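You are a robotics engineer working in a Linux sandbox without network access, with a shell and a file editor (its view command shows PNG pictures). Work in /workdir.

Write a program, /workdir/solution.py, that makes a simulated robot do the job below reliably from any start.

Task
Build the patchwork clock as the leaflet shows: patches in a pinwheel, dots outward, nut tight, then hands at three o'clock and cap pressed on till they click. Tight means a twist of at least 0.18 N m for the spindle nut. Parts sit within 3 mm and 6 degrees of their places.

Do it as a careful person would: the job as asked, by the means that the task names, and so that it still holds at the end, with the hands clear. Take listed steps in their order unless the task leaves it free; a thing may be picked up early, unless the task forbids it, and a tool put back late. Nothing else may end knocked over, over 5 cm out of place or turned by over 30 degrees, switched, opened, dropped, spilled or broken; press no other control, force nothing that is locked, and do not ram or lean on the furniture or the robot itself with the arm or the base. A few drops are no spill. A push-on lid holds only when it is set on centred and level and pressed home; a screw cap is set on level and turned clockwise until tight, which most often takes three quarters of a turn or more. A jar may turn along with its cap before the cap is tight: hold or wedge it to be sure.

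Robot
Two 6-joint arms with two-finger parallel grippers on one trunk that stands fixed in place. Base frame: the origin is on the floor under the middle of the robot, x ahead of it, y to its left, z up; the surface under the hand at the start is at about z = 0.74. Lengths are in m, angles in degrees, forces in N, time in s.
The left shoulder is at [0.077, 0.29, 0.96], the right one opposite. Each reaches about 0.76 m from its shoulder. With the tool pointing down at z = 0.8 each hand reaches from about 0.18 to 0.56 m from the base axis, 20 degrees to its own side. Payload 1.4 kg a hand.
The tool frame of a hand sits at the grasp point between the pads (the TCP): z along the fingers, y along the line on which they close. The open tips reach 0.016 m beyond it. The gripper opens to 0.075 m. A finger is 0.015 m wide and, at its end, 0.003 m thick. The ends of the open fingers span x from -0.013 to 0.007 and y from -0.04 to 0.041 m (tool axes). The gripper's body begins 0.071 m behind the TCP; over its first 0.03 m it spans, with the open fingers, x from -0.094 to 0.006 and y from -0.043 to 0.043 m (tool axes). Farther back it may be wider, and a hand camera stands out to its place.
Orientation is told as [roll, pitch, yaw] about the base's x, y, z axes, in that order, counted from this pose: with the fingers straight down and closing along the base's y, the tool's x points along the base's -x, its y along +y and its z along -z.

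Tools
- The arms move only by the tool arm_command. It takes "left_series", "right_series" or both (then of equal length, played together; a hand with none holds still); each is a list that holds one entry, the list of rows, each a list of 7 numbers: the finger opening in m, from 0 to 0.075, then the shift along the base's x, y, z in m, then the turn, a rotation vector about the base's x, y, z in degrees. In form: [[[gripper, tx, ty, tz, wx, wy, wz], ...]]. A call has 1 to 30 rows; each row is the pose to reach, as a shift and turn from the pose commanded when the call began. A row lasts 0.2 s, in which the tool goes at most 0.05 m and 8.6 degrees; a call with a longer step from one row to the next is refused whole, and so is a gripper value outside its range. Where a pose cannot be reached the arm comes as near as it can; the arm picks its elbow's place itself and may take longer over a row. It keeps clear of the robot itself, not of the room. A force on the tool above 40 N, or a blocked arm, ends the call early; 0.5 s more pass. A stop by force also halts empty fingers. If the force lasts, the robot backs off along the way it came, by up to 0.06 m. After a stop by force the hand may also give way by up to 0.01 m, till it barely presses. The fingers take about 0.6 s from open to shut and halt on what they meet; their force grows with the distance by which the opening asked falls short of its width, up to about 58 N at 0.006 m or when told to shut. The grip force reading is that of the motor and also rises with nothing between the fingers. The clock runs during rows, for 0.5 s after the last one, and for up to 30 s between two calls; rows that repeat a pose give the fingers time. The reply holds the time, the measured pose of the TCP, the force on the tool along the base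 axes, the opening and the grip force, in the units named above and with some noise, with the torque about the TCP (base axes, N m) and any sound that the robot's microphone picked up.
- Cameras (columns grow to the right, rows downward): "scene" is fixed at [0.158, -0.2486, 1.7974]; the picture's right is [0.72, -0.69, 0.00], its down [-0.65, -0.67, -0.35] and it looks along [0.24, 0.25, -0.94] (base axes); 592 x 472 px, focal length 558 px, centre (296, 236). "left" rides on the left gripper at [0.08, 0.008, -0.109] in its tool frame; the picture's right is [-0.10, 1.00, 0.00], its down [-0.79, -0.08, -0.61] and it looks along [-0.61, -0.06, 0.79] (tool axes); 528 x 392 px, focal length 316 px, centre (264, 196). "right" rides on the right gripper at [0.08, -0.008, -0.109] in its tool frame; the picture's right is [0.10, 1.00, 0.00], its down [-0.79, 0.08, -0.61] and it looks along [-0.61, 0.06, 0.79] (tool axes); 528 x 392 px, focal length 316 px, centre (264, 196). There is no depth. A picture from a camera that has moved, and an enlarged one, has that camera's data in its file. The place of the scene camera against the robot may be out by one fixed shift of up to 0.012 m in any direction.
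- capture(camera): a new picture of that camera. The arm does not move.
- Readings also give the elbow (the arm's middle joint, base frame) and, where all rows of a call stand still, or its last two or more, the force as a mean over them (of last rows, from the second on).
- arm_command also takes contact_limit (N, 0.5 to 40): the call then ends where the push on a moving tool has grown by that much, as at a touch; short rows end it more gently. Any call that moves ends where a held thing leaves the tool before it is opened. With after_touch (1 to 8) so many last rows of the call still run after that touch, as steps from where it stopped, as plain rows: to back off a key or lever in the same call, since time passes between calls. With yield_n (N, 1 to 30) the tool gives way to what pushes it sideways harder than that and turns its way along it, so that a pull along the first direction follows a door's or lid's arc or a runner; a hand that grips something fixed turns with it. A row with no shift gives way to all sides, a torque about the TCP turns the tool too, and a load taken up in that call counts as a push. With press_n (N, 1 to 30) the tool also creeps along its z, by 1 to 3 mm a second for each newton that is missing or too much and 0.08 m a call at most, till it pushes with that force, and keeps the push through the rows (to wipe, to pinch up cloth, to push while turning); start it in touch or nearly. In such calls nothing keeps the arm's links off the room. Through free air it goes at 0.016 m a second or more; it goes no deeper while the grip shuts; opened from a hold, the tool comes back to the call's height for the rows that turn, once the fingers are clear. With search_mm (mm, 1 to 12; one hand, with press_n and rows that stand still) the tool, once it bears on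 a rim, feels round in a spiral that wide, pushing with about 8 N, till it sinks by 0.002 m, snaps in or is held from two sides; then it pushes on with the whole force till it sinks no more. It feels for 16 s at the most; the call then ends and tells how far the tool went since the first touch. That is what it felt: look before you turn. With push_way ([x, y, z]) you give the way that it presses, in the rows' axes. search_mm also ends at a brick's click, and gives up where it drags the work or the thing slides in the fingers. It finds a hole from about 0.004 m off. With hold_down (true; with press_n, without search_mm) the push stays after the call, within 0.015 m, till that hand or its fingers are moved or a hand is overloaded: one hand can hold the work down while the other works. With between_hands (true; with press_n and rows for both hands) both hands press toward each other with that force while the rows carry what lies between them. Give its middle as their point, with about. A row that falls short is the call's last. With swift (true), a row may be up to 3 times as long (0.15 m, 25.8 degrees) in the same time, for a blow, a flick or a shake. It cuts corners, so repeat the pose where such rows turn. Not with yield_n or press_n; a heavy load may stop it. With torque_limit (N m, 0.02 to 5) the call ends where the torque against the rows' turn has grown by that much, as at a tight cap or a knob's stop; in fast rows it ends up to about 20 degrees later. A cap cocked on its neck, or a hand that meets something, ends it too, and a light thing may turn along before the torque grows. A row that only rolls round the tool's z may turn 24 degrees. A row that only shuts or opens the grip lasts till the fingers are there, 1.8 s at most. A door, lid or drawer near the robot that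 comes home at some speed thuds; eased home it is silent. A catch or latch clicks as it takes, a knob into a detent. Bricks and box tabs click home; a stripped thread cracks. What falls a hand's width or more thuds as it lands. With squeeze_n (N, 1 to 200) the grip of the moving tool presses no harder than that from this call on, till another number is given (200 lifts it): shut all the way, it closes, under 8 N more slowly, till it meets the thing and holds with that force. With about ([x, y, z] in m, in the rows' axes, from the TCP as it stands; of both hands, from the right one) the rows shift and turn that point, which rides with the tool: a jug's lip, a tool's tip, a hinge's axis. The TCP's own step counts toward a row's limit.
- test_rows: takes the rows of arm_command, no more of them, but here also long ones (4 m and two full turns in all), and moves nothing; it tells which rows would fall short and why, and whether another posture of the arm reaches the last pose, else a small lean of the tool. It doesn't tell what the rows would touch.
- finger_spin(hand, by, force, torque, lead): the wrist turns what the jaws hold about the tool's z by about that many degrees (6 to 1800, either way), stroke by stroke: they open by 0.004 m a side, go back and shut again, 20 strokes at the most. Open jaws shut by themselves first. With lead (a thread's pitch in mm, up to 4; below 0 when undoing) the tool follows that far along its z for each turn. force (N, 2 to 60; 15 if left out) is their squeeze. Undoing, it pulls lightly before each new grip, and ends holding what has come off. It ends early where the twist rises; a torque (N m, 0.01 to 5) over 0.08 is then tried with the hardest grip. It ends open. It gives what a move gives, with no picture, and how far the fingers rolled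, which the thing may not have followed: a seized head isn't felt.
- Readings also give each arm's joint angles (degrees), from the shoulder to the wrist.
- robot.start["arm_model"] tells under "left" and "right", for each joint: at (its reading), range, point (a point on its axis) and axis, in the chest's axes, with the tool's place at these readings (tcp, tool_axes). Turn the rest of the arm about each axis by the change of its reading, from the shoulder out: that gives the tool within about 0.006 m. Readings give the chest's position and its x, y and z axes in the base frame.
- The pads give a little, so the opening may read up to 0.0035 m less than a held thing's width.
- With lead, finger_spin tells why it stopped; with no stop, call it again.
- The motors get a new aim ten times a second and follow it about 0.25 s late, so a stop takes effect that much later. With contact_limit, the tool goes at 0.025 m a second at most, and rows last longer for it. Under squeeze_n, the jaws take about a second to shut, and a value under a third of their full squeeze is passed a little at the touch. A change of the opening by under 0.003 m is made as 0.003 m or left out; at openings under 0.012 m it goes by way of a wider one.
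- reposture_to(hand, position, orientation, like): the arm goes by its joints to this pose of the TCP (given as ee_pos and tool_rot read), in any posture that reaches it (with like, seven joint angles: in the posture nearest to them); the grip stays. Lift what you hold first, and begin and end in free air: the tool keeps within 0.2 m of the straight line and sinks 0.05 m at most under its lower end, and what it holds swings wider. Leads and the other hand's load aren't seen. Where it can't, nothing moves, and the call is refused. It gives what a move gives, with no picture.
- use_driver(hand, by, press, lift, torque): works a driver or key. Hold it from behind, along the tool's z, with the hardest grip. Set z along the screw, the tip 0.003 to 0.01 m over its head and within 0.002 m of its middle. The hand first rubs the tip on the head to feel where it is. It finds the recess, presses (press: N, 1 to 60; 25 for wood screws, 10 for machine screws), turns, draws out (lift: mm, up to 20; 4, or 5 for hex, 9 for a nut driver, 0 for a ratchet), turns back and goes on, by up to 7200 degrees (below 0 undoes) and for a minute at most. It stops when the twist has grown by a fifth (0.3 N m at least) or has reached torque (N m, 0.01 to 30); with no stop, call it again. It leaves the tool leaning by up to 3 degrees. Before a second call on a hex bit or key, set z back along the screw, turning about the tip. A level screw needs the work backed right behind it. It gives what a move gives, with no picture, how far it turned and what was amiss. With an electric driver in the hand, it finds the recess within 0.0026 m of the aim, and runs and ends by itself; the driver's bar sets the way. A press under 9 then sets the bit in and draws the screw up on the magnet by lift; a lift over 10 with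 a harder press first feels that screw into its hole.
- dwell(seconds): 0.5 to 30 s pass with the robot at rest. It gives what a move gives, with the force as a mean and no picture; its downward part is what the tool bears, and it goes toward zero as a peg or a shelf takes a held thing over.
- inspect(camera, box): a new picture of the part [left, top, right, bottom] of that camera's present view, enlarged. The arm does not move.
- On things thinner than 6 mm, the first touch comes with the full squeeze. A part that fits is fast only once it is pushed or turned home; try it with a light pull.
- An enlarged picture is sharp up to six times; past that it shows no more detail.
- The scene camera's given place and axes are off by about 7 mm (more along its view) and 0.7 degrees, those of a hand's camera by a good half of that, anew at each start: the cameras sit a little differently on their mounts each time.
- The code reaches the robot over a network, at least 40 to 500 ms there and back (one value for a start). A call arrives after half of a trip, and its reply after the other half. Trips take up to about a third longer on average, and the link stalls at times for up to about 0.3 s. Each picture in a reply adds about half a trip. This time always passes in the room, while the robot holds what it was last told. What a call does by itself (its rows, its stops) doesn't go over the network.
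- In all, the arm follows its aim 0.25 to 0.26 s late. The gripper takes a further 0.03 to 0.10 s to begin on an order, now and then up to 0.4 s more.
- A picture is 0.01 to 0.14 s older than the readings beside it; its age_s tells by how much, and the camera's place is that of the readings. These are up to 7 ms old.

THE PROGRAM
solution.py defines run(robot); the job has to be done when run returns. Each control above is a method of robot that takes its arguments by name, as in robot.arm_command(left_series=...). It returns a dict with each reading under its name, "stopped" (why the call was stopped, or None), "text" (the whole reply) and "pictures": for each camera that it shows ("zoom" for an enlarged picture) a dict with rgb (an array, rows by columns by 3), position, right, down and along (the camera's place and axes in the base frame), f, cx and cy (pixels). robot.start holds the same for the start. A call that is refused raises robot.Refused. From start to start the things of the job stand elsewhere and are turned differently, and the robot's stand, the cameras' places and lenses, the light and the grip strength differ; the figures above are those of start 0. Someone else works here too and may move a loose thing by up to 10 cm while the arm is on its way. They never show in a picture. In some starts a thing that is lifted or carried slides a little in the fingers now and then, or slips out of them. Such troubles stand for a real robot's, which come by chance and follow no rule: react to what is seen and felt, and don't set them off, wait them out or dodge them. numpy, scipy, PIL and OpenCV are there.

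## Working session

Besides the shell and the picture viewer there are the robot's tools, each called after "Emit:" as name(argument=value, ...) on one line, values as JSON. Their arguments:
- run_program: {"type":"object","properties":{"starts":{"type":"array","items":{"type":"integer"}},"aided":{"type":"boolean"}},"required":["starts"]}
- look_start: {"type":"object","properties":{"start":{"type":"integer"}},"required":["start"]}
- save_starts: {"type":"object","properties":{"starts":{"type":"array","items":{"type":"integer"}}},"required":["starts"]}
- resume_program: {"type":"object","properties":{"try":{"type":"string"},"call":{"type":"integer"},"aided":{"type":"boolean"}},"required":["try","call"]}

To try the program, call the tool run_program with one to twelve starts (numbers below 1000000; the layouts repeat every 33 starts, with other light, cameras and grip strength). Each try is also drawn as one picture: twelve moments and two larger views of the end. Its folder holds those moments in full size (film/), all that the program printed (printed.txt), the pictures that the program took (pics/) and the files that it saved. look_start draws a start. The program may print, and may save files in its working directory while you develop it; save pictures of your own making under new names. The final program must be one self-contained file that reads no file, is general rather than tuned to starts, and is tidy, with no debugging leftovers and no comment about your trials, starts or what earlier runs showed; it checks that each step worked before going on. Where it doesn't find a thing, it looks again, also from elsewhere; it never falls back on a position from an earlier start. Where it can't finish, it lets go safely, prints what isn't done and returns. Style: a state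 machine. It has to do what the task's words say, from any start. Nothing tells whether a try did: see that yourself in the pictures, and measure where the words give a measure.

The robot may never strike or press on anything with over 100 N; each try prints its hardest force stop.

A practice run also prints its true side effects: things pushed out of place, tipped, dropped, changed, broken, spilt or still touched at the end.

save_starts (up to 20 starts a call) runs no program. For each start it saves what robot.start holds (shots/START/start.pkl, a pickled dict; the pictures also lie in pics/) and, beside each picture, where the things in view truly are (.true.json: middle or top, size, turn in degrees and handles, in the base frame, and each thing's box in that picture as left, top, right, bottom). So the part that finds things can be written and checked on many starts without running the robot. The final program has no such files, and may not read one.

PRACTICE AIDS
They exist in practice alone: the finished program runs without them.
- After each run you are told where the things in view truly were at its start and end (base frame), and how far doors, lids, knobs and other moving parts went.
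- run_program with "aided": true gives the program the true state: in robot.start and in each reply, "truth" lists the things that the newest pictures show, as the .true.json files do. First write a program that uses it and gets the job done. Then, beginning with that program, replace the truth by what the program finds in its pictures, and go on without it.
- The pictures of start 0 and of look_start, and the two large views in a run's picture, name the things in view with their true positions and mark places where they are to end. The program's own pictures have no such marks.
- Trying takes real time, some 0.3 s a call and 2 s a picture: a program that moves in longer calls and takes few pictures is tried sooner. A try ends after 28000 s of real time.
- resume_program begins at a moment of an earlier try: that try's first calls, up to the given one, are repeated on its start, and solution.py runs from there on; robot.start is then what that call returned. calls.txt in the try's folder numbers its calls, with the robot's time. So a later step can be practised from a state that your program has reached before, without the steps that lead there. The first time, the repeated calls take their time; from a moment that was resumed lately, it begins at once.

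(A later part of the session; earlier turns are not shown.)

```bash
cd /workdir && wc -l src/*.py && cat src/g_job.py
```

```text
   159 src/a_geometry.py
   226 src/b_shapes.py
   315 src/c_vision.py
   280 src/d_arm.py
   309 src/e_world.py
   276 src/f_plan.py
   505 src/g_job.py
    77 src/trace_dev.py
  2147 total
from f_plan import *  #DEV


# ---------------------------------------------------------------- the job

SQUEEZE = 50
MOST_ATTEMPTS = 12
MOST_TROUBLES = 50
CALIBRATION_VIEWS = [(330, 0, 0, 0), (280, 55, 8, 10), (290, 80, -12, -5), (270, 5, 0, 25),
                     (280, -55, -8, 10), (290, -80, 12, -5)]


class Job:
    """A state machine: each state is a method that does one step and returns the next state."""

    def __init__(self, robot):
        self.robot, self.bench = robot, Bench()
        self.arms = [Arm(robot, "left"), Arm(robot, "right")]
        self.arm = self.arms[0]     # the arm at work; the other one is parked
        self.part = None            # the part whose turn it is
        self.choice = None          # what the planner chose for the present step
        self.sighted = None         # the part's pose as the working arm sees it
        self.held = None            # the part's pose in the tool's frame while it is gripped
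        self.depth_error = 0.0      # how much farther from the camera it is than it seems
        self.ledge = None           # the height over its seat that it is about to pass
        self.misses = self.troubles = 0

    def run(self, state):
        while state:
            checkpoint(self, state)  #DEV
            try:
                state = state()
            except (Trouble, self.robot.Refused) as trouble:
                note("TROUBLE", trouble)  #DEV
                print(f"While in state '{state.__name__}': {trouble}")
                self.troubles += 1
                if state == self.finish:
                    state = self.report
                else:
                    state = self.recover if self.troubles < MOST_TROUBLES else self.finish

    # Moving about

    def use(self, arm):
        """Parks the other arm if it was at work."""
        if self.arm is not arm:
            self.travel(self.arm.rest)
        self.arm = arm

    def rising(self, q):
        """Joint angles from q upward until the gripper and its load clear everything on the table."""
        arm, path = self.arm, [q]
        corners = gripper_corners(arm.width)
        if self.held is not None:
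            corners = np.r_[corners, apply(self.held, self.part.shape.corners)]
        for _ in range(20):
            tool = arm.tool_at(path[-1])
            points = apply(tool, corners)
            apart = 0 if self.bench.clock is None else norm((points - self.bench.clock[:3, 3])[:, :2], axis=1)
            lack = (np.interp(apart, (130, 200), (TABLE + 112, TABLE + 65)) - points[:, 2]).max()
            if lack < 2:
                break
            rise = min(lack, 20)
            q = arm.joints_for(shifted(tool, rise * Z))
            if q is None:
                q = path[-1] + np.eye(6)[1] * rise / jacobian(arm.side, path[-1], tool[:3, 3])[2, 1]
            path.append(q)
        return path

    def rise(self):
        path = self.rising(self.arm.q)[1:]
        if path:
            self.arm.glide(path)

    def travel(self, goal):
        if goal is None:
            raise Trouble("a pose is out of reach")
        up, down = self.rising(self.arm.q), self.rising(goal)
        across = [self.rising(q)[-1] for q in self.arm.spaced(up[-1], down[-1:], 34, 6)]
        self.arm.glide(up[1:] + across + down[-2::-1], 38)

    def steer(self, measure, tolerance, tries=14):
        """Corrects the arm until measure() gives a point and an error within the tolerance."""
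        tolerance = np.array(tolerance, float)
        for ease in np.linspace(0.2, 2, tries).clip(1):
            point, error = measure()
            note("  steer", error)  #DEV
            if (np.abs(error) < ease * tolerance).all():
                return
            self.arm.correct(point, error, tolerance)
        raise Trouble(f"the {self.arm.name} arm does not get to where it should")

    def tip_error(self, goal):
        """The point between the fingertips, and its step to where it is at a pose of the tool."""
        tips = pose(p=12 * Z)
        return apply(self.arm.tool, 12 * Z), step_between(self.arm.tool @ tips, goal @ tips)

    def look_at(self, arm, target, *how):
        q = viewpoint(arm, np.array(target, float), *how)
        if q is not None:
            self.use(arm)
            if self.held is None:
                arm.opening = WIDE_OPEN
            self.travel(q)
        return q is not None

    def let_go(self, opening, way):
        self.arm.open_to(opening)
        self.held = None
        self.arm.line_to(shifted(self.arm.tool, way), 6, free=False)

    # Seeing at close range

    def see_held(self, slack=1.5):
        """Checks that the part is still in the fingers, and notes how it sits there."""
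        arm, part = self.arm, self.part
        if arm.width < width_across(part, inv(self.held)) - 7:
            raise Trouble(f"the {part.name} is not in the fingers")
        part.last_seen = arm.tool[:3, 3]
        fit = self.bench.close_look(arm, part, arm.tool @ self.held, slack)
        pivot = pose(p=apply(self.held, part.hub))
        for swing in (20, -20, 40, -40, 60, -60, 80, -80):
            if fit.score < 0.45:
                T = arm.tool @ pivot @ pose(ry(swing)) @ inv(pivot) @ self.held
                fit = max(fit, followed(fit.view, part.shape, T, 8, (6, 10)), key=by_score)
        note("  held", fit.score, fit.share_seen, step_between(self.held, arm.mount @ fit.T), "w", arm.width)  #DEV
        if fit.score < 0.35:
            raise Trouble(f"the {part.name} does not sit in the fingers as it should")
        self.held = part.turned_like(arm.mount @ fit.T, self.held)

    def see_clock(self):
        """The clock's pose as the working arm's camera sees it now."""
        view = self.arm.look()
        if self.held is not None:
            view.gripper = view.gripper + self.part.shape.hulls(inv(self.arm.mount) @ self.held)
        fit = self.bench.track_clock(view, 3) or self.bench.track_clock(view, 10) or self.bench.find_clock(view)
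        if not fit:
            self.bench.clock_lost = True
            raise Trouble("the clock is not where it was")
        return fit.in_room

    def seek_clock(self, arm):
        places = [] if self.bench.clock is None else [self.bench.clock[:2, 3]]
        places += itertools.product((450, 570, 330), (50, 200, -100))
        for swing, place in itertools.product((0, 40), places):
            if self.look_at(arm, (*place, CLOCK_FLOOR), 350, swing) and self.bench.find_clock(arm.look()):
                return
        raise Trouble("the clock is nowhere to be seen")

    def seat_error(self):
        """Sees the held part and the clock; gives the clock's pose and, in its frame, the part's step to the seat."""
        self.see_held()
        clock, foot = self.see_clock(), pose(p=Z * self.part.foot)
        here = inv(clock) @ shifted(self.arm.tool @ self.held, self.depth_error * self.sight())
        return clock, step_between(here @ foot, self.part.turned_like(self.choice.T, here) @ foot)

    def foot(self):
        return apply(self.arm.tool @ self.held, Z * self.part.foot)

    def sight(self):
        return unit(self.foot() - self.arm.camera[:3, 3])

    # States: getting to know the bench

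    def begin(self):
        for arm in self.arms:
            arm.synchronise()
            arm.glide([arm.rest])
        return self.calibrate

    def calibrate(self):
        """Learns each camera's mount from its fingers, and the joints' offsets from views of the clock."""
        bench, sightings = self.bench, []
        for arm in self.arms:
            self.seek_clock(arm)
            nominal, tips = inv(arm.mount), []
            for how in CALIBRATION_VIEWS:
                if self.look_at(arm, bench.clock[:3, 3], *how):
                    view = arm.look()
                    clock = bench.find_clock(view)
                    if clock:
                        bench.note_tab(clock)
                        sightings.append((arm, arm.q, clock.T))
                    view.blockers = []
                    fingers = Fit(view, fingers_shape(arm.width), nominal, 8, (6, 0.2))
                    if fingers.score > 0.6:
                        tips.append(fingers.T[:3, 3])
                        arm.mount = inv(pose(nominal[:3, :3], np.median(tips, axis=0)))
            note("mount", len(tips), np.median(tips, axis=0) - nominal[:3, 3], np.std(tips, axis=0))  #DEV
        misfit = fit_offsets(self.arms, sightings)
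        quarters = bench.tab_votes.argmax()
        arm, q, T = sightings[-1]
        bench.clock = levelled(arm.tool_at(q) @ arm.mount @ T) @ pose(rz(90 * quarters))
        bench.tab_votes = np.roll(bench.tab_votes, -quarters)
        note("calibrated", len(sightings), misfit, bench.tab_votes, bench.clock[:3, 3], yaw_of(bench.clock))  #DEV
        if misfit > 14 + 3 * self.troubles or bench.tab_votes[0] < bench.tab_votes[1:].max() + 1:
            raise Trouble("the views of the clock do not agree")
        return self.survey

    def survey(self):
        """Maps the boards and the parts on either side of the clock."""
        bench = self.bench
        for arm in reversed(self.arms):
            for ahead in (-120, -20, 70):
                if self.look_at(arm, bench.clock[:3, 3] + (ahead, 230 * arm.side, -20), 340):
                    bench.note_boards(bench.scan(arm))
        bench.map_boards()
        for part in bench.parts:
            if part.T is not None:
                part.T = bench.rested(part, part.T)
        dump_world(self)  #DEV
        return self.choose

    # States: taking a part

    def choose(self):
        """Takes up the leaflet's next step."""
        self.part = part = next((part for part in self.bench.parts if part.seat is None), None)
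        self.part = part = next((p for p in self.bench.parts if p.seat is None and p.kind not in TR["skip"]), None)  #DEV
        if part is None:
            return self.review
        part.attempts += 1
        note("PART", part.name, part.attempts)  #DEV
        if part.attempts > MOST_ATTEMPTS:
            return self.finish
        return self.find if part.T is None else self.plan

    def find(self):
        """Searches the table for the part, beginning where it was last known to be."""
        part, bench = self.part, self.bench
        last = part.last_seen
        if last is None:
            last = bench.clock[:3, 3] + Y * (230 if part.kind == "patch" else -230)
        grid = np.array(list(itertools.product((230, 360, 490, 620), (-450, -280, -100, 100, 280, 450))))
        grid = grid[np.argsort(norm(grid - last[:2], axis=1))]
        looks = [(last[:2], 240, swing) for swing in (0, 50, -50)]
        looks += [(place, 300, swing) for swing in (0, 45) for place in grid]
        for place, distance, swing in looks:
            arm = self.arm if self.arm.side * place[1] > -40 else self.arms[int(place[1] < 0)]
            if self.look_at(arm, (*place, TABLE + 10), distance, swing):
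                bench.scan(arm, part)
                if part.T is not None:
                    return self.plan
        print(f"The {part.name} is nowhere to be seen.")
        return self.finish

    def plan(self):
        part, bench = self.part, self.bench
        if bench.note_seated(part, inv(bench.clock) @ part.T):
            return self.choose
        self.choice = Planner(bench, self.arms, part).first_grasp()
        tell_choice(self, "plan", self.choice, part.T)  #DEV
        if self.choice.arm is None:
            part.lose()
            raise Trouble(f"there is no way to take the {part.name}")
        return self.approach

    def approach(self):
        """Hovers over the part and checks that it, and what lies round it, are where they were."""
        part, bench, choice = self.part, self.bench, self.choice
        arm, planned, tool = choice.arm, part.T, part.T @ choice.T
        self.use(arm)
        arm.opening = choice.opening if bench.over_clock(planned[:3, 3], 30) else WIDE_OPEN
        part.failed_grasps.append((arm.name, choice.T))
        self.travel(arm.joints_for(shifted(tool, way_out(tool))))
        fit = bench.close_look(arm, part, planned, 14, (6, 6))
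        if fit.score < 0.45:
            part.lose()
            bench.scan(arm, part)
            self.rise()
            return self.choose
        self.sighted = part.turned_like(fit.in_room, planned)
        bench.recheck_round(arm, part, self.sighted)
        change = step_between(planned, part.T)
        crowding, _ = Planner(bench, self.arms, part).room(part.T @ choice.T, width_across(part, choice.T),
                                                           way_out(tool))
        note("approach", fit.score, change, step_between(part.T, self.sighted), crowding)  #DEV
        if norm(change[:3]) > 10 or norm(change[3:]) > 12 or crowding > choice.cost + 2:
            self.rise()
            return self.choose
        return self.pick

    def pick(self):
        """Lowers the open fingers round the part by sight, grips it and lifts it."""
        arm, part, grasp = self.arm, self.part, self.choice.T
        rise, R, threaded = way_out(part.T @ grasp), part.T[:3, :3], self.bench.threaded(part, part.T)

        def goal(share):
            lying = rz(yaw_of(self.sighted @ inv(part.T))) @ R
            return shifted(pose(lying, apply(self.sighted, part.hub) - lying @ part.hub) @ grasp, rise * share)

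        def measure(share):
            fit = self.bench.close_look(arm, part, self.sighted, 2, (2, 1.5))
            if fit.score > 0.4:
                self.sighted = part.turned_like(fit.in_room, part.T)
            elif share:
                raise Trouble(f"the {part.name} is not where it was")
            return self.tip_error(goal(share))

        above = (apply(part.T, part.body)[:, 2].max() - apply(part.T @ grasp, 16 * Z)[2] + 7) / rise[2]
        arm.opening = self.choice.opening
        arm.line_to(goal(above))
        self.steer(lambda: measure(above), (1.5, 1.5, 3, 2, 2, 2))
        arm.line_to(goal(0.08), 6, free=False)
        self.steer(lambda: measure(0), (1, 1, 0.9, 2.5, 2.5, 1.5))
        held = inv(arm.tool) @ self.sighted
        closing = held[:3, :3] @ part.across(grasp[:3, 1])
        centred = turn_onto(closing, Y) @ held[:3, :3]
        self.held = pose(centred, apply(held, part.hub) * (1, 0, 1) - centred @ part.hub)
        self.depth_error, self.misses = 0.0, 0
        part.lose()
        arm.grip(SQUEEZE)
        if threaded:
            self.choice = replace(self.choice, T=part.seats[0])
            return self.align
        part.fastened = False
        arm.line_to(shifted(arm.tool, 0.8 * rise), free=False)
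        self.see_held(4)
        part.failed_grasps.pop()
        return self.carry

    def carry(self):
        """Decides from the way the part sits in the fingers whether it can go to its seat."""
        planner, grasp = Planner(self.bench, self.arms, self.part), inv(self.held)
        seating, detour = planner.seating(self.arm, grasp), RELAY_COST * (1 + self.part.relays)
        seating.cost += planner.unfitness(grasp)
        tell_choice(self, "seating", seating, None)  #DEV
        if seating.cost > (planner.seatable[0][0] if planner.seatable else 0) + detour:
            self.choice = planner.staging(self.arm, grasp)
            tell_choice(self, "staging", self.choice, None)  #DEV
            if min(self.choice.cost, seating.cost) == math.inf:
                self.choice = planner.righting(self.arm, grasp)
                tell_choice(self, "righting", self.choice, None)  #DEV
            if self.choice.cost + detour < seating.cost:
                return self.set_down
        if seating.cost == math.inf:
            raise Trouble(f"there is nowhere to put the {self.part.name}")
        self.choice = seating
        return self.bring

    def set_down(self):
        """Sets the part on the table, to be taken again in a better way."""
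        arm, part, place = self.arm, self.part, self.choice.T
        tool = place @ inv(self.held)
        tool[2, 3] += max(0, TABLE + 0.5 - apply(tool, gripper_corners(arm.width))[:, 2].min())
        rise = way_out(tool)
        self.travel(arm.joints_for(shifted(tool, rise)))
        if arm.width < width_across(part, inv(self.held)) - 7:
            raise Trouble(f"the {part.name} is not in the fingers")
        part.last_seen = tool[:3, 3]
        arm.line_to(shifted(tool, 10 * Z), 8, free=False)
        arm.line_to(shifted(tool, -7 * Z), 3, free=False)
        landed = arm.tool @ self.held
        note("set down", step_between(place, landed), arm.force)  #DEV
        self.let_go(self.choice.opening, rise)
        if tilt_of(place) < 1:
            part.T = pose(rz(yaw_of(landed)), (*landed[:2, 3], place[2, 3]))
        part.relays += 1
        return self.choose

    # States: putting it in its place

    def bring(self):
        """Carries the part to a pose over its seat, clear of the spindle."""
        hover = self.bench.clock @ self.part.above(self.choice.T) @ inv(self.held)
        self.travel(self.arm.joints_for(hover))
        self.see_held(4)
        self.see_clock()
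        change = step_between(hover, self.bench.clock @ self.part.above(self.choice.T) @ inv(self.held))
        if norm(change[:3]) > 15 or norm(change[3:]) > 7:
            raise Trouble(f"the clock has moved, or the {self.part.name} has slid in the fingers")
        return self.align

    def align(self):
        """Steers the part by sight to just above the next ledge that it has to pass."""
        arm, part, seat = self.arm, self.part, self.choice.T
        eased, before = 0.0, math.inf
        for _ in range(40):
            clock, error = self.seat_error()
            self.ledge, play = part.next_ledge(-error[2])
            gap, drift = -error[2] - self.ledge, arm.sinking(self.foot()) @ clock[:3, :3] * (1, 1, 0)

            def way_to(gap):
                return error[:3] + (part.above(seat, self.ledge + gap) - seat)[:3, 3] - drift * min(gap, 2.5)

            aside, far = norm(way_to(gap)), max(gap - 2.5, 0)
            note("  seat", error, "ledge", self.ledge, "gap", gap, "aside", aside, "F", arm.force)  #DEV
            if norm(error[3:5]) > 9:
                raise Trouble(f"the {part.name} has turned in the fingers")
            if gap < -1.6:
                return self.lower
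            allowed = max(0.2, play / 3) + eased + 0.15 * far
            aligned = aside < allowed and np.abs(error[3:]).max() < 1.1 + allowed
            if aligned and not far:
                return self.insert
            eased += 0.03 * (not far)
            caught, before = abs(aside - before) < 0.1 * aside, aside
            error[:3] = way_to(max(0.4 * gap if aligned else gap + 1.2 * caught * (far > 0), 1.3))
            slack, tilt = max(0.18, 0.6 * allowed), 0.7 if gap > 6 else 1.2
            arm.correct(self.foot(), (error.reshape(2, 3) @ clock[:3, :3].T).ravel(),
                        np.array([slack, slack, 0.9 + far / 6, tilt, tilt, 0.8]), -error[2] > part.ledges[0][0] + 0.5)
        raise Trouble(f"the {part.name} does not come into line with its seat")

    def insert(self):
        """Lets the part sink past the ledge; if it lands on it, that tells the error of its seen depth."""
        self.arm.sink(self.foot(), 2, 2)
        _, error = self.seat_error()
        gap = -error[2] - self.ledge
        note("  insert", error, "gap", gap, "depth", self.depth_error, "sight", self.sight() @ self.bench.clock[:3, :3])  #DEV
        if gap > -1.6:
            self.misses += 1
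            self.depth_error -= 0.7 * gap / self.sight()[2] * self.part.on_spindle
            if self.misses > 8:
                raise Trouble(f"the {self.part.name} does not go in")
        return self.align

    def lower(self):
        """Slides the part down its pocket or its step of the spindle, turning it true."""
        part, lowest = self.part, math.inf
        for _ in range(8):
            clock, error = self.seat_error()
            note("  lower", error)  #DEV
            if (-error[2] < 0.8 or -error[2] > lowest - 0.4) and abs(error[5]) < 1.2:
                break
            lowest = -error[2]
            self.arm.correct(self.foot(), np.r_[-clock[:3, 2] * max(lowest - 3, 0), 0, 0, error[5]],
                             np.array([0.3, 0.3, 0.5, 1, 1, 0.6]), False)
            self.arm.sink(self.foot(), 2, 2)
        return {"nut": self.screw, "hand": self.click, "cap": self.click}.get(part.kind, self.release)

    def screw(self):
        self.part.fastened = True
        return self.release

    def click(self):
        for force in (8, 14, 20, 26, 32):
            clicks = self.arm.clicks
            self.arm.sink(self.foot(), 1, force)
            note("  click", self.arm.clicks - clicks, self.seat_error()[1])  #DEV
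            if self.arm.clicks > clicks:
                break
        self.part.fastened = True
        return self.release

    def release(self):
        """Lets go, and checks from above that the part sits in its place."""
        arm, part = self.arm, self.part
        left_at = inv(self.bench.clock) @ arm.tool @ self.held
        self.let_go(self.choice.opening, 20 * Z)
        self.rise()
        arm.open_to(WIDE_OPEN)
        clock = self.see_clock()
        for T in (part.turned_like(self.choice.T, left_at), left_at):
            fit = self.bench.close_look(arm, part, clock @ T, 4)
            keep("seated " + part.name, view=fit.view, T=fit.T, clock=clock, seat=self.choice.T)  #DEV
            note("RESULT", part.name, fit.score, step_between(self.choice.T, part.turned_like(inv(clock) @ fit.in_room, self.choice.T)))  #DEV
            if fit.score > 0.4:
                if not self.bench.note_seated(part, inv(clock) @ fit.in_room):
                    part.T = self.bench.clock @ inv(clock) @ fit.in_room
                break
        return self.choose

    # States: troubles and the end

    def recover(self):
        """Brings the arm clear after a step has failed, and picks up the work again."""
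        arm, part, bench = self.arm, self.part, self.bench
        if not bench.slabs:
            return self.calibrate
        if self.held is not None and arm.width < 1:
            self.held = None
        if self.held is not None and bench.threaded(part, arm.tool @ self.held):
            return self.release
        self.rise()
        if bench.clock_lost:
            self.seek_clock(arm)
        if self.held is None:
            if part is not None and part.seat is None:
                part.lose()
            return self.choose
        part.attempts += 1
        try:
            self.see_held(8)
            if part.attempts % 4:
                return self.carry
        except Trouble:
            self.held = pose(self.held[:3, :3], 12 * Z - self.held[:3, :3] @ part.hub)
        self.choice = Planner(bench, self.arms, part).righting(arm, inv(self.held))
        return self.set_down if self.choice.arm else self.finish

    def review(self):
        return self.finish

    def finish(self):
        self.travel(self.arm.rest)
        return self.report

    def report(self):
        undone = [part.name for part in self.bench.parts if part.seat is None]
        print("Not done: " + ", ".join(undone) + "." if undone else "The clock is built.")


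def run(robot):
    job = Job(robot)
    job.run(job.begin)
```

```bash
cd /workdir && cat src/d_arm.py
```

```text
from c_vision import *  #DEV


# ---------------------------------------------------------------- the arms

LOWEST = np.array([-120, -80, 24, -85, -85, -115])
HIGHEST = np.array([120, 112, 168, 85, 85, 115])
# The lead that keeps a joint sliding, and the least one-row pulse that moves it; forward, then backward.
FRICTION = np.array([[0.55, 1.6, 0.85, 1.4, 1.3, 0.9], [0.55, 2.0, 1.2, 1.35, 1.3, 0.95]])
BREAKAWAY = np.array([[0.9, 2.5, 1.3, 1.4, 1.6, 1.1], [0.9, 3.1, 1.5, 1.3, 1.6, 1.1]])
PULSE_GAIN = np.array([0.55, 0.85, 0.85, 0.45, 0.5, 0.55])
STIFFNESS = np.array([80, 80, 80, 10, 10, 10]) * DEG
WIDE_OPEN = 75.0


class Trouble(Exception):
    """A step did not work."""


def linkage(side, q):
    """A point on each joint's axis, the axes, and the tool's pose."""
    R1 = rz(q[0])
    R2 = R1 @ ry(q[1])
    R3 = R2 @ ry(q[2] - 90)
    R4 = R3 @ ry(q[3] - 90)
    R5 = R4 @ rx(q[4])
    R = R5 @ rz(q[5]) @ DOWN
    points = np.cumsum([(60, 300 * side, 960), R1[:, 0] * 20, R2[:, 2] * 264, R3 @ (245, 0, 60),
                        R4[:, 2] * -74, (0, 0, 0), R @ (44, 0, 166.3)], axis=0)
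    return points[:6], np.array([Z, R1[:, 1], R1[:, 1], R1[:, 1], R4[:, 0], R5[:, 2]]), pose(R, points[6])


def forward(side, q):
    return linkage(side, q)[2]


def inverse(side, T):
    """The joint angles that give a pose of the tool, or None if it is too far away."""
    upper, fore = 264, math.hypot(245, 60)
    wrist = T[:3, 3] - T[:3, :3] @ (44, 0, 166.3) - (60, 300 * side, 960)
    swing = math.atan2(wrist[1], wrist[0]) / DEG
    M = rz(-swing) @ T[:3, :3] @ DOWN
    pitch = math.atan2(M[0, 2], M[2, 2])
    out, up = math.hypot(*wrist[:2]) + 74 * math.sin(pitch) - 20, wrist[2] + 74 * math.cos(pitch)
    bend = (out ** 2 + up ** 2 - upper ** 2 - fore ** 2) / (2 * upper * fore)
    if abs(bend) > 1:
        return None
    bend = math.acos(bend)
    shoulder = math.atan2(out, up) - math.atan2(fore * math.sin(bend), upper + fore * math.cos(bend))
    elbow = bend + math.atan2(60, 245)
    return np.array([swing * DEG, shoulder, elbow, pitch + math.pi - shoulder - elbow,
                     math.atan2(-M[1, 2], math.hypot(M[1, 0], M[1, 1])), math.atan2(M[1, 0], M[1, 1])]) / DEG


def jacobian(side, q, point):
    points, axes, _ = linkage(side, q)
    return np.c_[np.cross(axes, point - points) * DEG, axes].T


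def camera_pose(picture):
    u, _, v = np.linalg.svd(np.array([picture["right"], picture["down"], picture["along"]]).T)
    return pose(u @ v, np.array(picture["position"]) * 1000)


class Arm:
    """One arm, steered joint by joint so that each joint's friction can be allowed for."""

    def __init__(self, robot, name):
        self.robot, self.name, self.side = robot, name, 1 if name == "left" else -1
        self.friction, self.breakaway = FRICTION.copy(), BREAKAWAY.copy()
        self.offsets, self.opening, self.clicks = np.zeros(6), WIDE_OPEN, 0
        self._read(robot.start)
        self.aim, self.first_picture = self.q, robot.start["pictures"][name]
        self.mount = inv(self.tool) @ camera_pose(self.first_picture)
        self.rest = inverse(self.side, pose(DOWN, (250, 400 * self.side, 970)))

    def _read(self, reply):
        def reading(key):
            return np.array(reply[f"{self.name}_{key}"], float)

        roll, pitch, yaw = reading("tool_rot")
        T = pose(rz(yaw) @ ry(pitch) @ rx(roll) @ DOWN, reading("ee_pos") * 1000)
        q = (np.delete(reading("joint angles"), 2) - (0, 0, 0, 0, 90, 0)) * (-self.side, 1, 1, 1, self.side, self.side)
        J = jacobian(self.side, q, T[:3, 3])
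        self.q = q + np.linalg.solve(J.T @ J + 4 * np.eye(6), J.T @ step_between(forward(self.side, q), T))
        self.width, self.force, self.torque = 1000 * float(reading("grip_width")), reading("ft_force"), reading("ft_torque")
        self.clicks += "click" in reply["text"].lower()
        heard(self, reply)  #DEV

    @property
    def tool(self):
        return self.tool_at(self.q)

    @property
    def camera(self):
        return self.tool @ self.mount

    def tool_at(self, q):
        return forward(self.side, q + self.offsets)

    def joints_for(self, T):
        q = inverse(self.side, T)
        if q is None or (q - self.offsets < LOWEST).any() or (q - self.offsets > HIGHEST).any():
            return None
        return q - self.offsets

    def jacobian(self, point):
        return jacobian(self.side, self.q + self.offsets, point)

    def lead_for(self, point, force, torque=(0, 0, 0)):
        """How far the joints' aims must lead for a force (N) and a torque (N m) at a point."""
        return self.jacobian(point).T @ np.r_[np.asarray(force) / 1000 / DEG, torque] / STIFFNESS

    def drag(self, direction):
        return np.where(direction > 0, *self.friction) * np.clip(direction / 0.03, -1, 1)

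    def synchronise(self):
        """Aims the arm at where it stands, so that the aim is known."""
        T = forward(self.side, self.q)
        R = T[:3, :3] @ DOWN
        angles = [math.atan2(R[2, 1], R[2, 2]) / DEG, -math.asin(R[2, 0]) / DEG, math.atan2(R[1, 0], R[0, 0]) / DEG]
        self.aim = self.q
        self._read(self.robot.reposture_to(hand=self.name, position=(T[:3, 3] / 1000).tolist(), orientation=angles))

    def spaced(self, start, targets, pace=44.0, turn_pace=7.8):
        """The targets, with rows put between them so that none is too long."""
        rows = []
        for target in targets:
            step = np.abs(target - start).max() / 15
            for q in (start, target):
                speed = jacobian(self.side, q, forward(self.side, q)[:3, 3]) @ (target - start)
                step = max(step, norm(speed[:3]) / pace, norm(speed[3:]) / turn_pace)
            rows += list(np.linspace(start, target, int(step) + 2)[1:])
            start = target
        return rows

    def play(self, aims, **options):
        """Aims the joints at each of the given angles in turn, a row each."""
        aims = self.spaced(self.aim, np.clip(aims, LOWEST - 3, HIGHEST + 3))
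        while aims:
            start, rows = forward(self.side, self.aim), []
            while aims and len(rows) < 30 and not (rows and norm(rows[-1][4:]) > 165):
                self.aim = aims.pop(0)
                step = step_between(start, forward(self.side, self.aim))
                rows.append([self.opening / 1000, *(step[:3] / 1000).tolist(), *step[3:].tolist()])
            reply = self.robot.arm_command(**{f"{self.name}_series": [rows]}, **options)
            self._read(reply)
            if reply["stopped"] or "out of reach" in reply["text"]:
                self.synchronise()
                aims = self.spaced(self.aim, aims)
            if reply["stopped"]:
                raise Trouble(f"the {self.name} arm was stopped: {reply['stopped']}")

    def press(self, way, force, search):
        """Pushes the held part in a direction, feeling about for its way in, until it sinks no more."""
        rows = [[self.opening / 1000] + [0.0] * 6] * 5
        self._read(self.robot.arm_command(**{f"{self.name}_series": [rows]}, press_n=force, search_mm=search,
                                          push_way=way.tolist()))
        note("  pressed", force, self.force, self.q - self.aim)  #DEV
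        self.synchronise()

    def sinking(self, point):
        """How a point that rides with the tool moves for each millimetre that the shoulder alone lowers it."""
        way = self.jacobian(point)[:3, 1]
        return way / -way[2]

    def sink(self, point, depth, force):
        """Lowers the tool from the shoulder by a depth, pushes down with a force and then eases off."""
        shoulder, lead = np.eye(6)[1], self.lead_for(point, -force * Z)
        start = self.q + self.drag(shoulder)
        end = start - shoulder * depth / self.jacobian(point)[2, 1]
        q0 = self.q  #DEV
        self.play([*np.linspace(start, end, 3), *np.linspace(end, end + lead, 4)[1:], end + lead])
        note("  sank", depth, force, self.q - q0, self.jacobian(point)[:3] @ (self.q - q0), self.force)  #DEV
        self.play([self.q])

    def glide(self, targets, pace=30.0, free=True):
        """Moves through joint targets with a lead against friction, which moves in free air refine."""
        path = np.array(self.spaced(self.q, targets, pace, 6.5))
        steps = np.diff(path, axis=0, prepend=[self.q])
        aims = [q + self.drag(step) for q, step in zip(path, steps)]
        q0 = self.q  #DEV
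        self.play([self.q + 0.7 * self.drag(steps[0])] + aims + [aims[-1], path[-1]])
        moved("glide", self, q0, path, self.friction.copy(), free)  #DEV
        if free:
            for joint in np.flatnonzero(np.abs(steps[-3:].sum(0)) * (np.abs(steps[-1]) > 0.1) > 1):
                way = int(steps[-1, joint] < 0)
                self.friction[way, joint] += 0.25 * np.clip((path[-1] - self.q)[joint] * (1 - 2 * way), -0.6, 0.6)
            self.friction = np.clip(self.friction, 0.4 * FRICTION, 1.8 * FRICTION)

    def line_to(self, T, pace=12.0, free=True):
        start = self.tool
        step = step_between(start, T)
        shares = np.linspace(0, 1, int(max(norm(step[:3]) / pace, norm(step[3:]) / 6)) + 2)[1:]
        path = [inverse(self.side, stepped(start, step * share)) for share in shares]
        if any(q is None for q in path):
            raise Trouble("a straight move is out of reach")
        self.glide([q - self.offsets for q in path], pace * 1.2, free)

    def nudge(self, change, free=True):
        """Moves joints by less than their dead bands, with a pulse of one row."""
        start, sign = self.q, np.sign(change) * (np.abs(change) > 0.025)
        self.play([start, start + sign * (np.where(sign > 0, *self.breakaway) + np.abs(change) / PULSE_GAIN),
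                   start + change])
        moved("nudge", self, start, change, self.breakaway.copy(), free)  #DEV
        if free:
            for joint in np.flatnonzero(sign):
                short = (start + change - self.q)[joint] * sign[joint] / PULSE_GAIN[joint]
                self.breakaway[int(sign[joint] < 0), joint] += 0.5 * np.clip(short, -0.6, 0.6)
            self.breakaway = np.clip(self.breakaway, 0.5 * BREAKAWAY, 1.9 * BREAKAWAY)

    def correct(self, point, error, tolerance, free=True):
        """Moves a point that rides with the tool by a small step, with the finest joints that will do."""
        if norm(error[:3]) > 10 or norm(error[3:]) > 5:
            self.line_to(stepped(pose(p=point), error) @ shifted(self.tool, -point), 8, free)
            return
        J, wanted = self.jacobian(point) / tolerance[:, None], error / tolerance
        for joints in ([3, 4], [3, 4, 5], [0, 3, 4, 5], [1, 3, 4], [1, 3, 4, 5], [0, 1, 3, 4, 5], list(range(6))):
            change, A = np.zeros(6), J[:, joints]
            change[joints] = np.linalg.solve(A.T @ A + 0.01 * np.eye(len(joints)), A.T @ wanted)
            if np.abs(J @ change - wanted).max() < 0.85:
                break
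        if np.abs(change).max() > 1.5:
            self.glide([self.q + change], 8, free)
        else:
            self.nudge(change, free)

    def open_to(self, opening):
        self.opening = min(opening, WIDE_OPEN)
        self.play([self.q] * 3)

    def grip(self, squeeze):
        self.opening = 0.0
        self.play([self.q] * 7, squeeze_n=squeeze)

    def _view(self, picture):
        return View(picture, self.camera, gripper_hulls(self.width, inv(self.mount)))

    def shows(self, points):
        return self._view(self.first_picture).shows(points)

    def look(self):
        return self._view(self.robot.capture(camera=self.name)["pictures"][self.name])

    def zoom(self, points, margin):
        """An enlarged picture that holds some points of the room and a margin round them."""
        full, points = self.first_picture, apply(inv(self.camera), points)
        centre = np.array([full["cx"], full["cy"]])
        pixels = full["f"] * points[:, :2] / np.maximum(points[:, 2:], 1) + centre
        half = np.ptp(pixels, axis=0) / 2 + margin * full["f"] / max(points[:, 2].mean(), 1)
        half = centre * np.clip((half / centre).max(), 1 / 6, 1)
        middle = np.clip((pixels.min(0) + pixels.max(0)) / 2, half, 2 * centre - half)
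        box = [round(value) for value in (*(middle - half), *(middle + half))]
        return self._view(self.robot.inspect(camera=self.name, box=box)["pictures"]["zoom"])


def fit_offsets(arms, sightings):
    """Sets the joint offsets and camera tilts with which all sightings of the clock agree; gives the misfit."""
    tips = pose(p=15 * Z)

    def settings(x, arm):
        own = x[4:].reshape(2, 9)[arms.index(arm)]
        return own[:6], tips @ pose(turn(own[6:])) @ inv(tips) @ arm.mount

    def residuals(x):
        clock, rows = pose(rz(x[3]), x[:3] + CLOCK_FLOOR * Z), []
        for arm, q, T in sightings:
            offsets, mount = settings(x, arm)
            rows += list(step_between(clock, forward(arm.side, q + offsets) @ mount @ T) * (1, 1, 1, 4, 4, 4))
        return np.r_[rows, x[2] / 0.3, x[4:] / np.tile([2] * 6 + [0.4] * 3, 2)]

    if any(sum(seen is arm for seen, _, _ in sightings) < 2 for arm in arms):
        raise Trouble("too few views of the clock")
    arm, q, T = sightings[0]
    first = arm.tool_at(q) @ arm.mount @ T
    result = least_squares(residuals, np.r_[first[:2, 3], 0, yaw_of(first), np.zeros(18)], loss="soft_l1", f_scale=2)
    for arm in arms:
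        arm.offsets, arm.mount = settings(result.x, arm)
    note("offsets", result.x, result.fun[:6 * len(sightings)].reshape(-1, 6).std(0))  #DEV
    return np.abs(result.fun[:6 * len(sightings)]).max()
```

```bash
cd /workdir && cat src/b_shapes.py
```

```text
from a_geometry import *  #DEV


# ---------------------------------------------------------------- what the things look like

OUTLINE, CREASE, LIGHT_INSIDE, DARK_INSIDE = range(4)
BODY, LIGHT, OTHER = 1, 2, 3
TABLE = 740.0
CLOCK_FLOOR = TABLE + 30
PITCH = 40.5
SPINDLE_TOP = 55.0
SPINDLE_STEPS = [(SPINDLE_TOP, 1.6), (49.0, 2.6), (39.0, 3.6), (28.5, 5.0)]  # top and radius of each step
RIM_DOTS = np.array([rz(90 * quarter) @ (76, 43.88 * side, 4.45) for quarter in range(4) for side in (-1, 1)])


class Shape:
    """A rigid thing: convex pieces, marks on its faces and points along its edges."""

    def __init__(self, colour, spacing=2.0, roughness=0.05):
        self.colour, self.spacing, self.roughness = colour, spacing, roughness
        self.pieces, self.labels, self.marks, self.drums = [], [], [], []
        self.edges = np.zeros((0, 16))
        self.solids = self.pieces

    @cached_property
    def corners(self):
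        return np.vstack([piece.corners for piece in self.pieces])

    @cached_property
    def middle(self):
        return (self.corners.min(0) + self.corners.max(0)) / 2

    @cached_property
    def span(self):
        return norm(np.ptp(self.corners, axis=0))

    @cached_property
    def skin(self):
        """Points spread over the surface."""
        points = []
        for piece in self.solids:
            low, high = piece.corners.reshape(2, -1, 3)
            for ring in np.linspace(low, high, int(norm(high[0] - low[0]) / 7) + 2):
                for a, b in zip(ring, np.roll(ring, -1, 0)):
                    points += list(np.linspace(a, b, int(norm(b - a) / 4) + 2)[1:])
        return np.array(points)

    def hulls(self, T):
        return [piece.moved(T) for piece in self.solids]

    def _add(self, points, tangent, normal_a, normal_b, rounding, kind, weight):
        vectors = np.broadcast_arrays(points, tangent, normal_a, normal_b)
        numbers = np.tile([rounding, kind, weight, len(self.pieces) - 1], (len(points), 1))
        self.edges = np.vstack([self.edges, np.hstack([*vectors, numbers])])

    def line(self, a, b, *rest):
        count = max(1, int(norm(b - a) / self.spacing))
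        share = (np.arange(count)[:, None] + 1) / (count + 1)
        self._add(a + (b - a) * share, unit(b - a), *rest)

    def bulk(self, outline, bottom, top, label=OTHER):
        self.pieces.append(Hull.prism(outline, bottom, top))
        self.labels.append(label)
        return self

    def block(self, outline, bottom, top, rounding, foot_weight=1.0):
        """An upright convex prism with rounded edges; the outline runs anticlockwise."""
        self.bulk(outline, bottom, top, BODY)
        corners = at_height(outline, 0)
        out = np.cross(unit(np.roll(corners, -1, 0) - corners), Z)
        before = np.roll(out, 1, 0)
        corners -= rounding * (out + before) / (1 + (out * before).sum(1))[:, None]
        low, high = Z * (bottom + rounding), Z * (top - rounding)
        for a, b, side, last in zip(corners, np.roll(corners, -1, 0), out, before):
            self.line(a + high, b + high, side, Z, rounding, OUTLINE, 1)
            self.line(a + low, b + low, side, -Z, rounding, OUTLINE, foot_weight)
            if top - bottom > 2 * self.spacing:
                self.line(a + low, a + high, side, last, rounding, OUTLINE, foot_weight)
        return self

    def rim(self, radius, z, slope_a, slope_b):
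        """A circular edge between two faces whose normals rise by the two slopes."""
        out = at_height(circle(1, int(2 * math.pi * radius / self.spacing)), 0)
        a, b = (out * math.cos(s * DEG) + Z * math.sin(s * DEG) for s in (slope_a, slope_b))
        self._add(out * radius + Z * z, np.cross(Z, out), a, b, 0, OUTLINE, 1)
        return self

    def drum(self, radius, height, *rims):
        """An upright cylinder whose edges are given by rims."""
        self.bulk(circle(radius), 0, height, BODY)
        self.drums.append((radius, 0.7, height - 0.7, len(self.pieces) - 1))
        for rim in rims:
            self.rim(*rim)
        return self

    def ring(self, radius, hole, hole_weight):
        """A chamfered ring; the wall of its hole has the colour of its faces."""
        self.drum(radius, 9, (radius - 0.7, 0, -45, -90), (radius, 0.7, 0, -45), (radius, 8.3, 0, 45),
                  (radius - 0.7, 9, 45, 90))
        outline = circle(hole, 24)[::-1]
        return self.mark(outline, 9, CREASE, hole_weight).mark(outline, 0, CREASE, hole_weight, -1)

    def mark(self, outline, z, kind, weight=1.0, facing=1):
        """A print or an opening on a level face; the outline runs anticlockwise."""
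        corners = at_height(outline, z)
        for a, b in zip(corners, np.roll(corners, -1, 0)):
            self.line(a, b, np.cross(unit(b - a), Z), Z * facing, 0, kind, weight)
        self.marks.append((corners, Z * facing, LIGHT if kind == LIGHT_INSIDE else OTHER))
        return self

    def visible_edges(self, T):
        """Points, tangents, outward directions, kinds, weights and glossiness, for a camera at the origin."""
        eye = inv(T)[:3, 3]
        point, tangent, a, b = (self.edges[:, i:i + 3] for i in range(0, 12, 3))
        rounding, kind, weight, owner = self.edges[:, 12:].T
        sight = unit(eye - point)
        front_a, front_b = (a * sight).sum(1), (b * sight).sum(1)
        solid = kind == OUTLINE
        crease = solid & (np.minimum(front_a, front_b) > 0.15)
        keep = np.where(solid, crease | (front_a * front_b < 0), front_b > 0.15)
        across = unit(np.cross(tangent, sight))
        across *= np.sign((across * (a + b)).sum(1))[:, None]
        point = point + np.where(crease[:, None], unit(a + b), across) * rounding[:, None]
        glossy = (kind <= CREASE) & (front_b > 0) & (b[:, 2] != 0)
        rows = [np.c_[point, tangent, np.where((solid & ~crease)[:, None], across, a), np.where(crease, CREASE, kind),
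                      np.where(crease, 0.4, 1) * weight, owner, glossy][keep]]
        for radius, bottom, top, piece in self.drums:
            if norm(eye[:2]) > 1.5 * radius:
                for side in (-1, 1):
                    out = rz(side * math.acos(radius / norm(eye[:2])) / DEG) @ unit(eye * (1, 1, 0))
                    rows.append([[*(out * radius + Z * z), *Z, *out, OUTLINE, 1, piece, 0]
                                 for z in np.linspace(bottom, top, 7)[1:-1]])
        rows = np.vstack(rows)
        point = apply(T, rows[:, :3])
        keep = rows[:, 10] > 0
        if len(self.pieces) > 1:
            rays, distance = unit(point), norm(point, axis=1)
            for i, piece in enumerate(self.pieces):
                hit = np.where(rows[:, 11] == i, np.inf, piece.moved(T).entry(rays, 0.2))
                keep &= hit > distance
                if self.labels[i] == BODY:
                    keep &= np.isinf(hit) | (rows[:, 9] != OUTLINE)
        rows, R = rows[keep], T[:3, :3]
        return point[keep], rows[:, 3:6] @ R.T, rows[:, 6:9] @ R.T, rows[:, 9], rows[:, 10], rows[:, 12]


def patch_shape(colour):
    """The cream half lies on the side of +y and -x."""
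    shape = Shape(colour, 2.5).bulk(rectangle(14.5, 14.5), -6, 0).block(rectangle(28, 28), 0, 18, 1.1)
    return shape.mark(rectangle(27, 27)[:3], 18.25, LIGHT_INSIDE)


def strip_shape():
    """The dot lies toward +x."""
    shape = Shape("brown").bulk(rectangle(14.5, 5.5), -6, 0).block(rectangle(28, 11.3), 0, 8.1, 1.2)
    return shape.mark(circle(5.05, 20, 19), 8.5, LIGHT_INSIDE)


def square_shape():
    shape = Shape("green", 1.3).block(rectangle(11.3, 11.3), 0, 18, 0.8)
    return shape.mark(circle(5.65), 18, DARK_INSIDE, 0.6).mark(circle(5.65), 0, DARK_INSIDE, 0.6, -1)


def nut_shape():
    return Shape("brass", 1.0, 0.2).ring(12.6, 5.44, 1.5)


def cap_shape(radius=6.97, top=10.5, groove=6.3, c=0.7, upper=6.7, g2=6.9):
    shape = Shape("red", 0.7).drum(radius, 11, (radius - c, 0, -45, -90), (radius, c, 0, -45), (radius, groove, 0, 45), (upper, g2, 0, 1), (upper, top, 0, 70))
    shape.drums[0] = (radius, 0.7, groove, 0)
    return shape.mark(circle(1.9, 12), 0, DARK_INSIDE, 1, -1)


def hand_shape(radius, hole, widest, width, tip):
    """The blade leaves the foot of the hub toward +x."""
    blade = [(radius - 2, 2.9), (radius - 2, -2.9), (widest, -width), (tip, 0), (widest, width)]
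    return Shape("black", 1.0).block(np.array(blade), 0.16, 1.88, 0).ring(radius, hole, 0.8)


def clock_shape():
    """The origin is at the spindle's foot, and x points to twelve o'clock."""
    shape = Shape("wood", 5.0).bulk(rectangle(12, 15, 94), -12, -6)
    shape.bulk(circle(5, 8), 0, 28.5).bulk(circle(3.2, 8), 28.5, SPINDLE_TOP)
    shape.solids = shape.pieces + [Hull.prism(rectangle(82, 82), -12, -0.6)]
    shape.block(rectangle(82.1, 82.1), -12, 4.5, 0.8, 0.3)
    for quarter in range(4):
        R = rz(90 * quarter)[:2, :2].T
        shape.solids.append(Hull.prism(rectangle(6, 82, 76) @ R, 0, 4.5))
        shape.mark(rectangle(15.25, 15.25, PITCH, PITCH) @ R, 0, DARK_INSIDE, 0.8)
        shape.mark(rectangle(15.25, 6.2, PITCH) @ R, 0, DARK_INSIDE, 0.8)
    shape.mark(rectangle(70, 70), 4.5, DARK_INSIDE, 0.3)
    for x, y, z in RIM_DOTS:
        shape.mark(circle(2.45, 10, x, y), z, DARK_INSIDE, 2)
    return shape


def fingers_shape(opening):
    """The outlines of the fingers that their own camera sees, in the tool's frame."""
    shape = Shape("black", 0.8)
    lines = [((6.5, 2.66, 14), (6.5, 7.41, -12.55), Y, 1), ((6.5, 7.41, -12.55), (6.5, 16.77, -35), Y, 0.5),
             ((-7.38, 0, 14), (-37.73, 0, -30), -Y, 0.3), ((5.5, 0, 15.8), (5.5, 2.45, 15.8), X, 8)]
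    for mirror, (a, b, out, weight) in itertools.product([(1, 1, 1), (1, -1, 1)], lines):
        shape.line((a + Y * opening / 2) * mirror, (b + Y * opening / 2) * mirror, out * mirror, X, 0,
                   DARK_INSIDE, weight)
    return shape


# Height along the tool's z, rear edge along its x and thickness, for sections through a finger.
FINGER_SECTIONS = [(15.8, -5, 2.7), (-12.5, -28, 7.8), (-30, -45, 15.5), (-42, -63, 23), (-48, -88, 36),
                   (-71, -90, 41)]
FINGER_FRONT = 6.5


def finger_hulls(side):
    rings = [[(x, side * y, z) for x in (rear, FINGER_FRONT) for y in (0, thick)]
             for z, rear, thick in FINGER_SECTIONS]
    return [Hull(a + b) for a, b in zip(rings, rings[1:])]


FINGERS = {side: finger_hulls(side) for side in (-1, 1)}
PALM = Hull.prism(rectangle(50, 48, -44), -90, -57)


def gripper_hulls(opening, T=np.eye(4)):
    return [PALM.moved(T)] + [hull.moved(T @ pose(p=Y * side * opening / 2))
                              for side in (-1, 1) for hull in FINGERS[side]]
```

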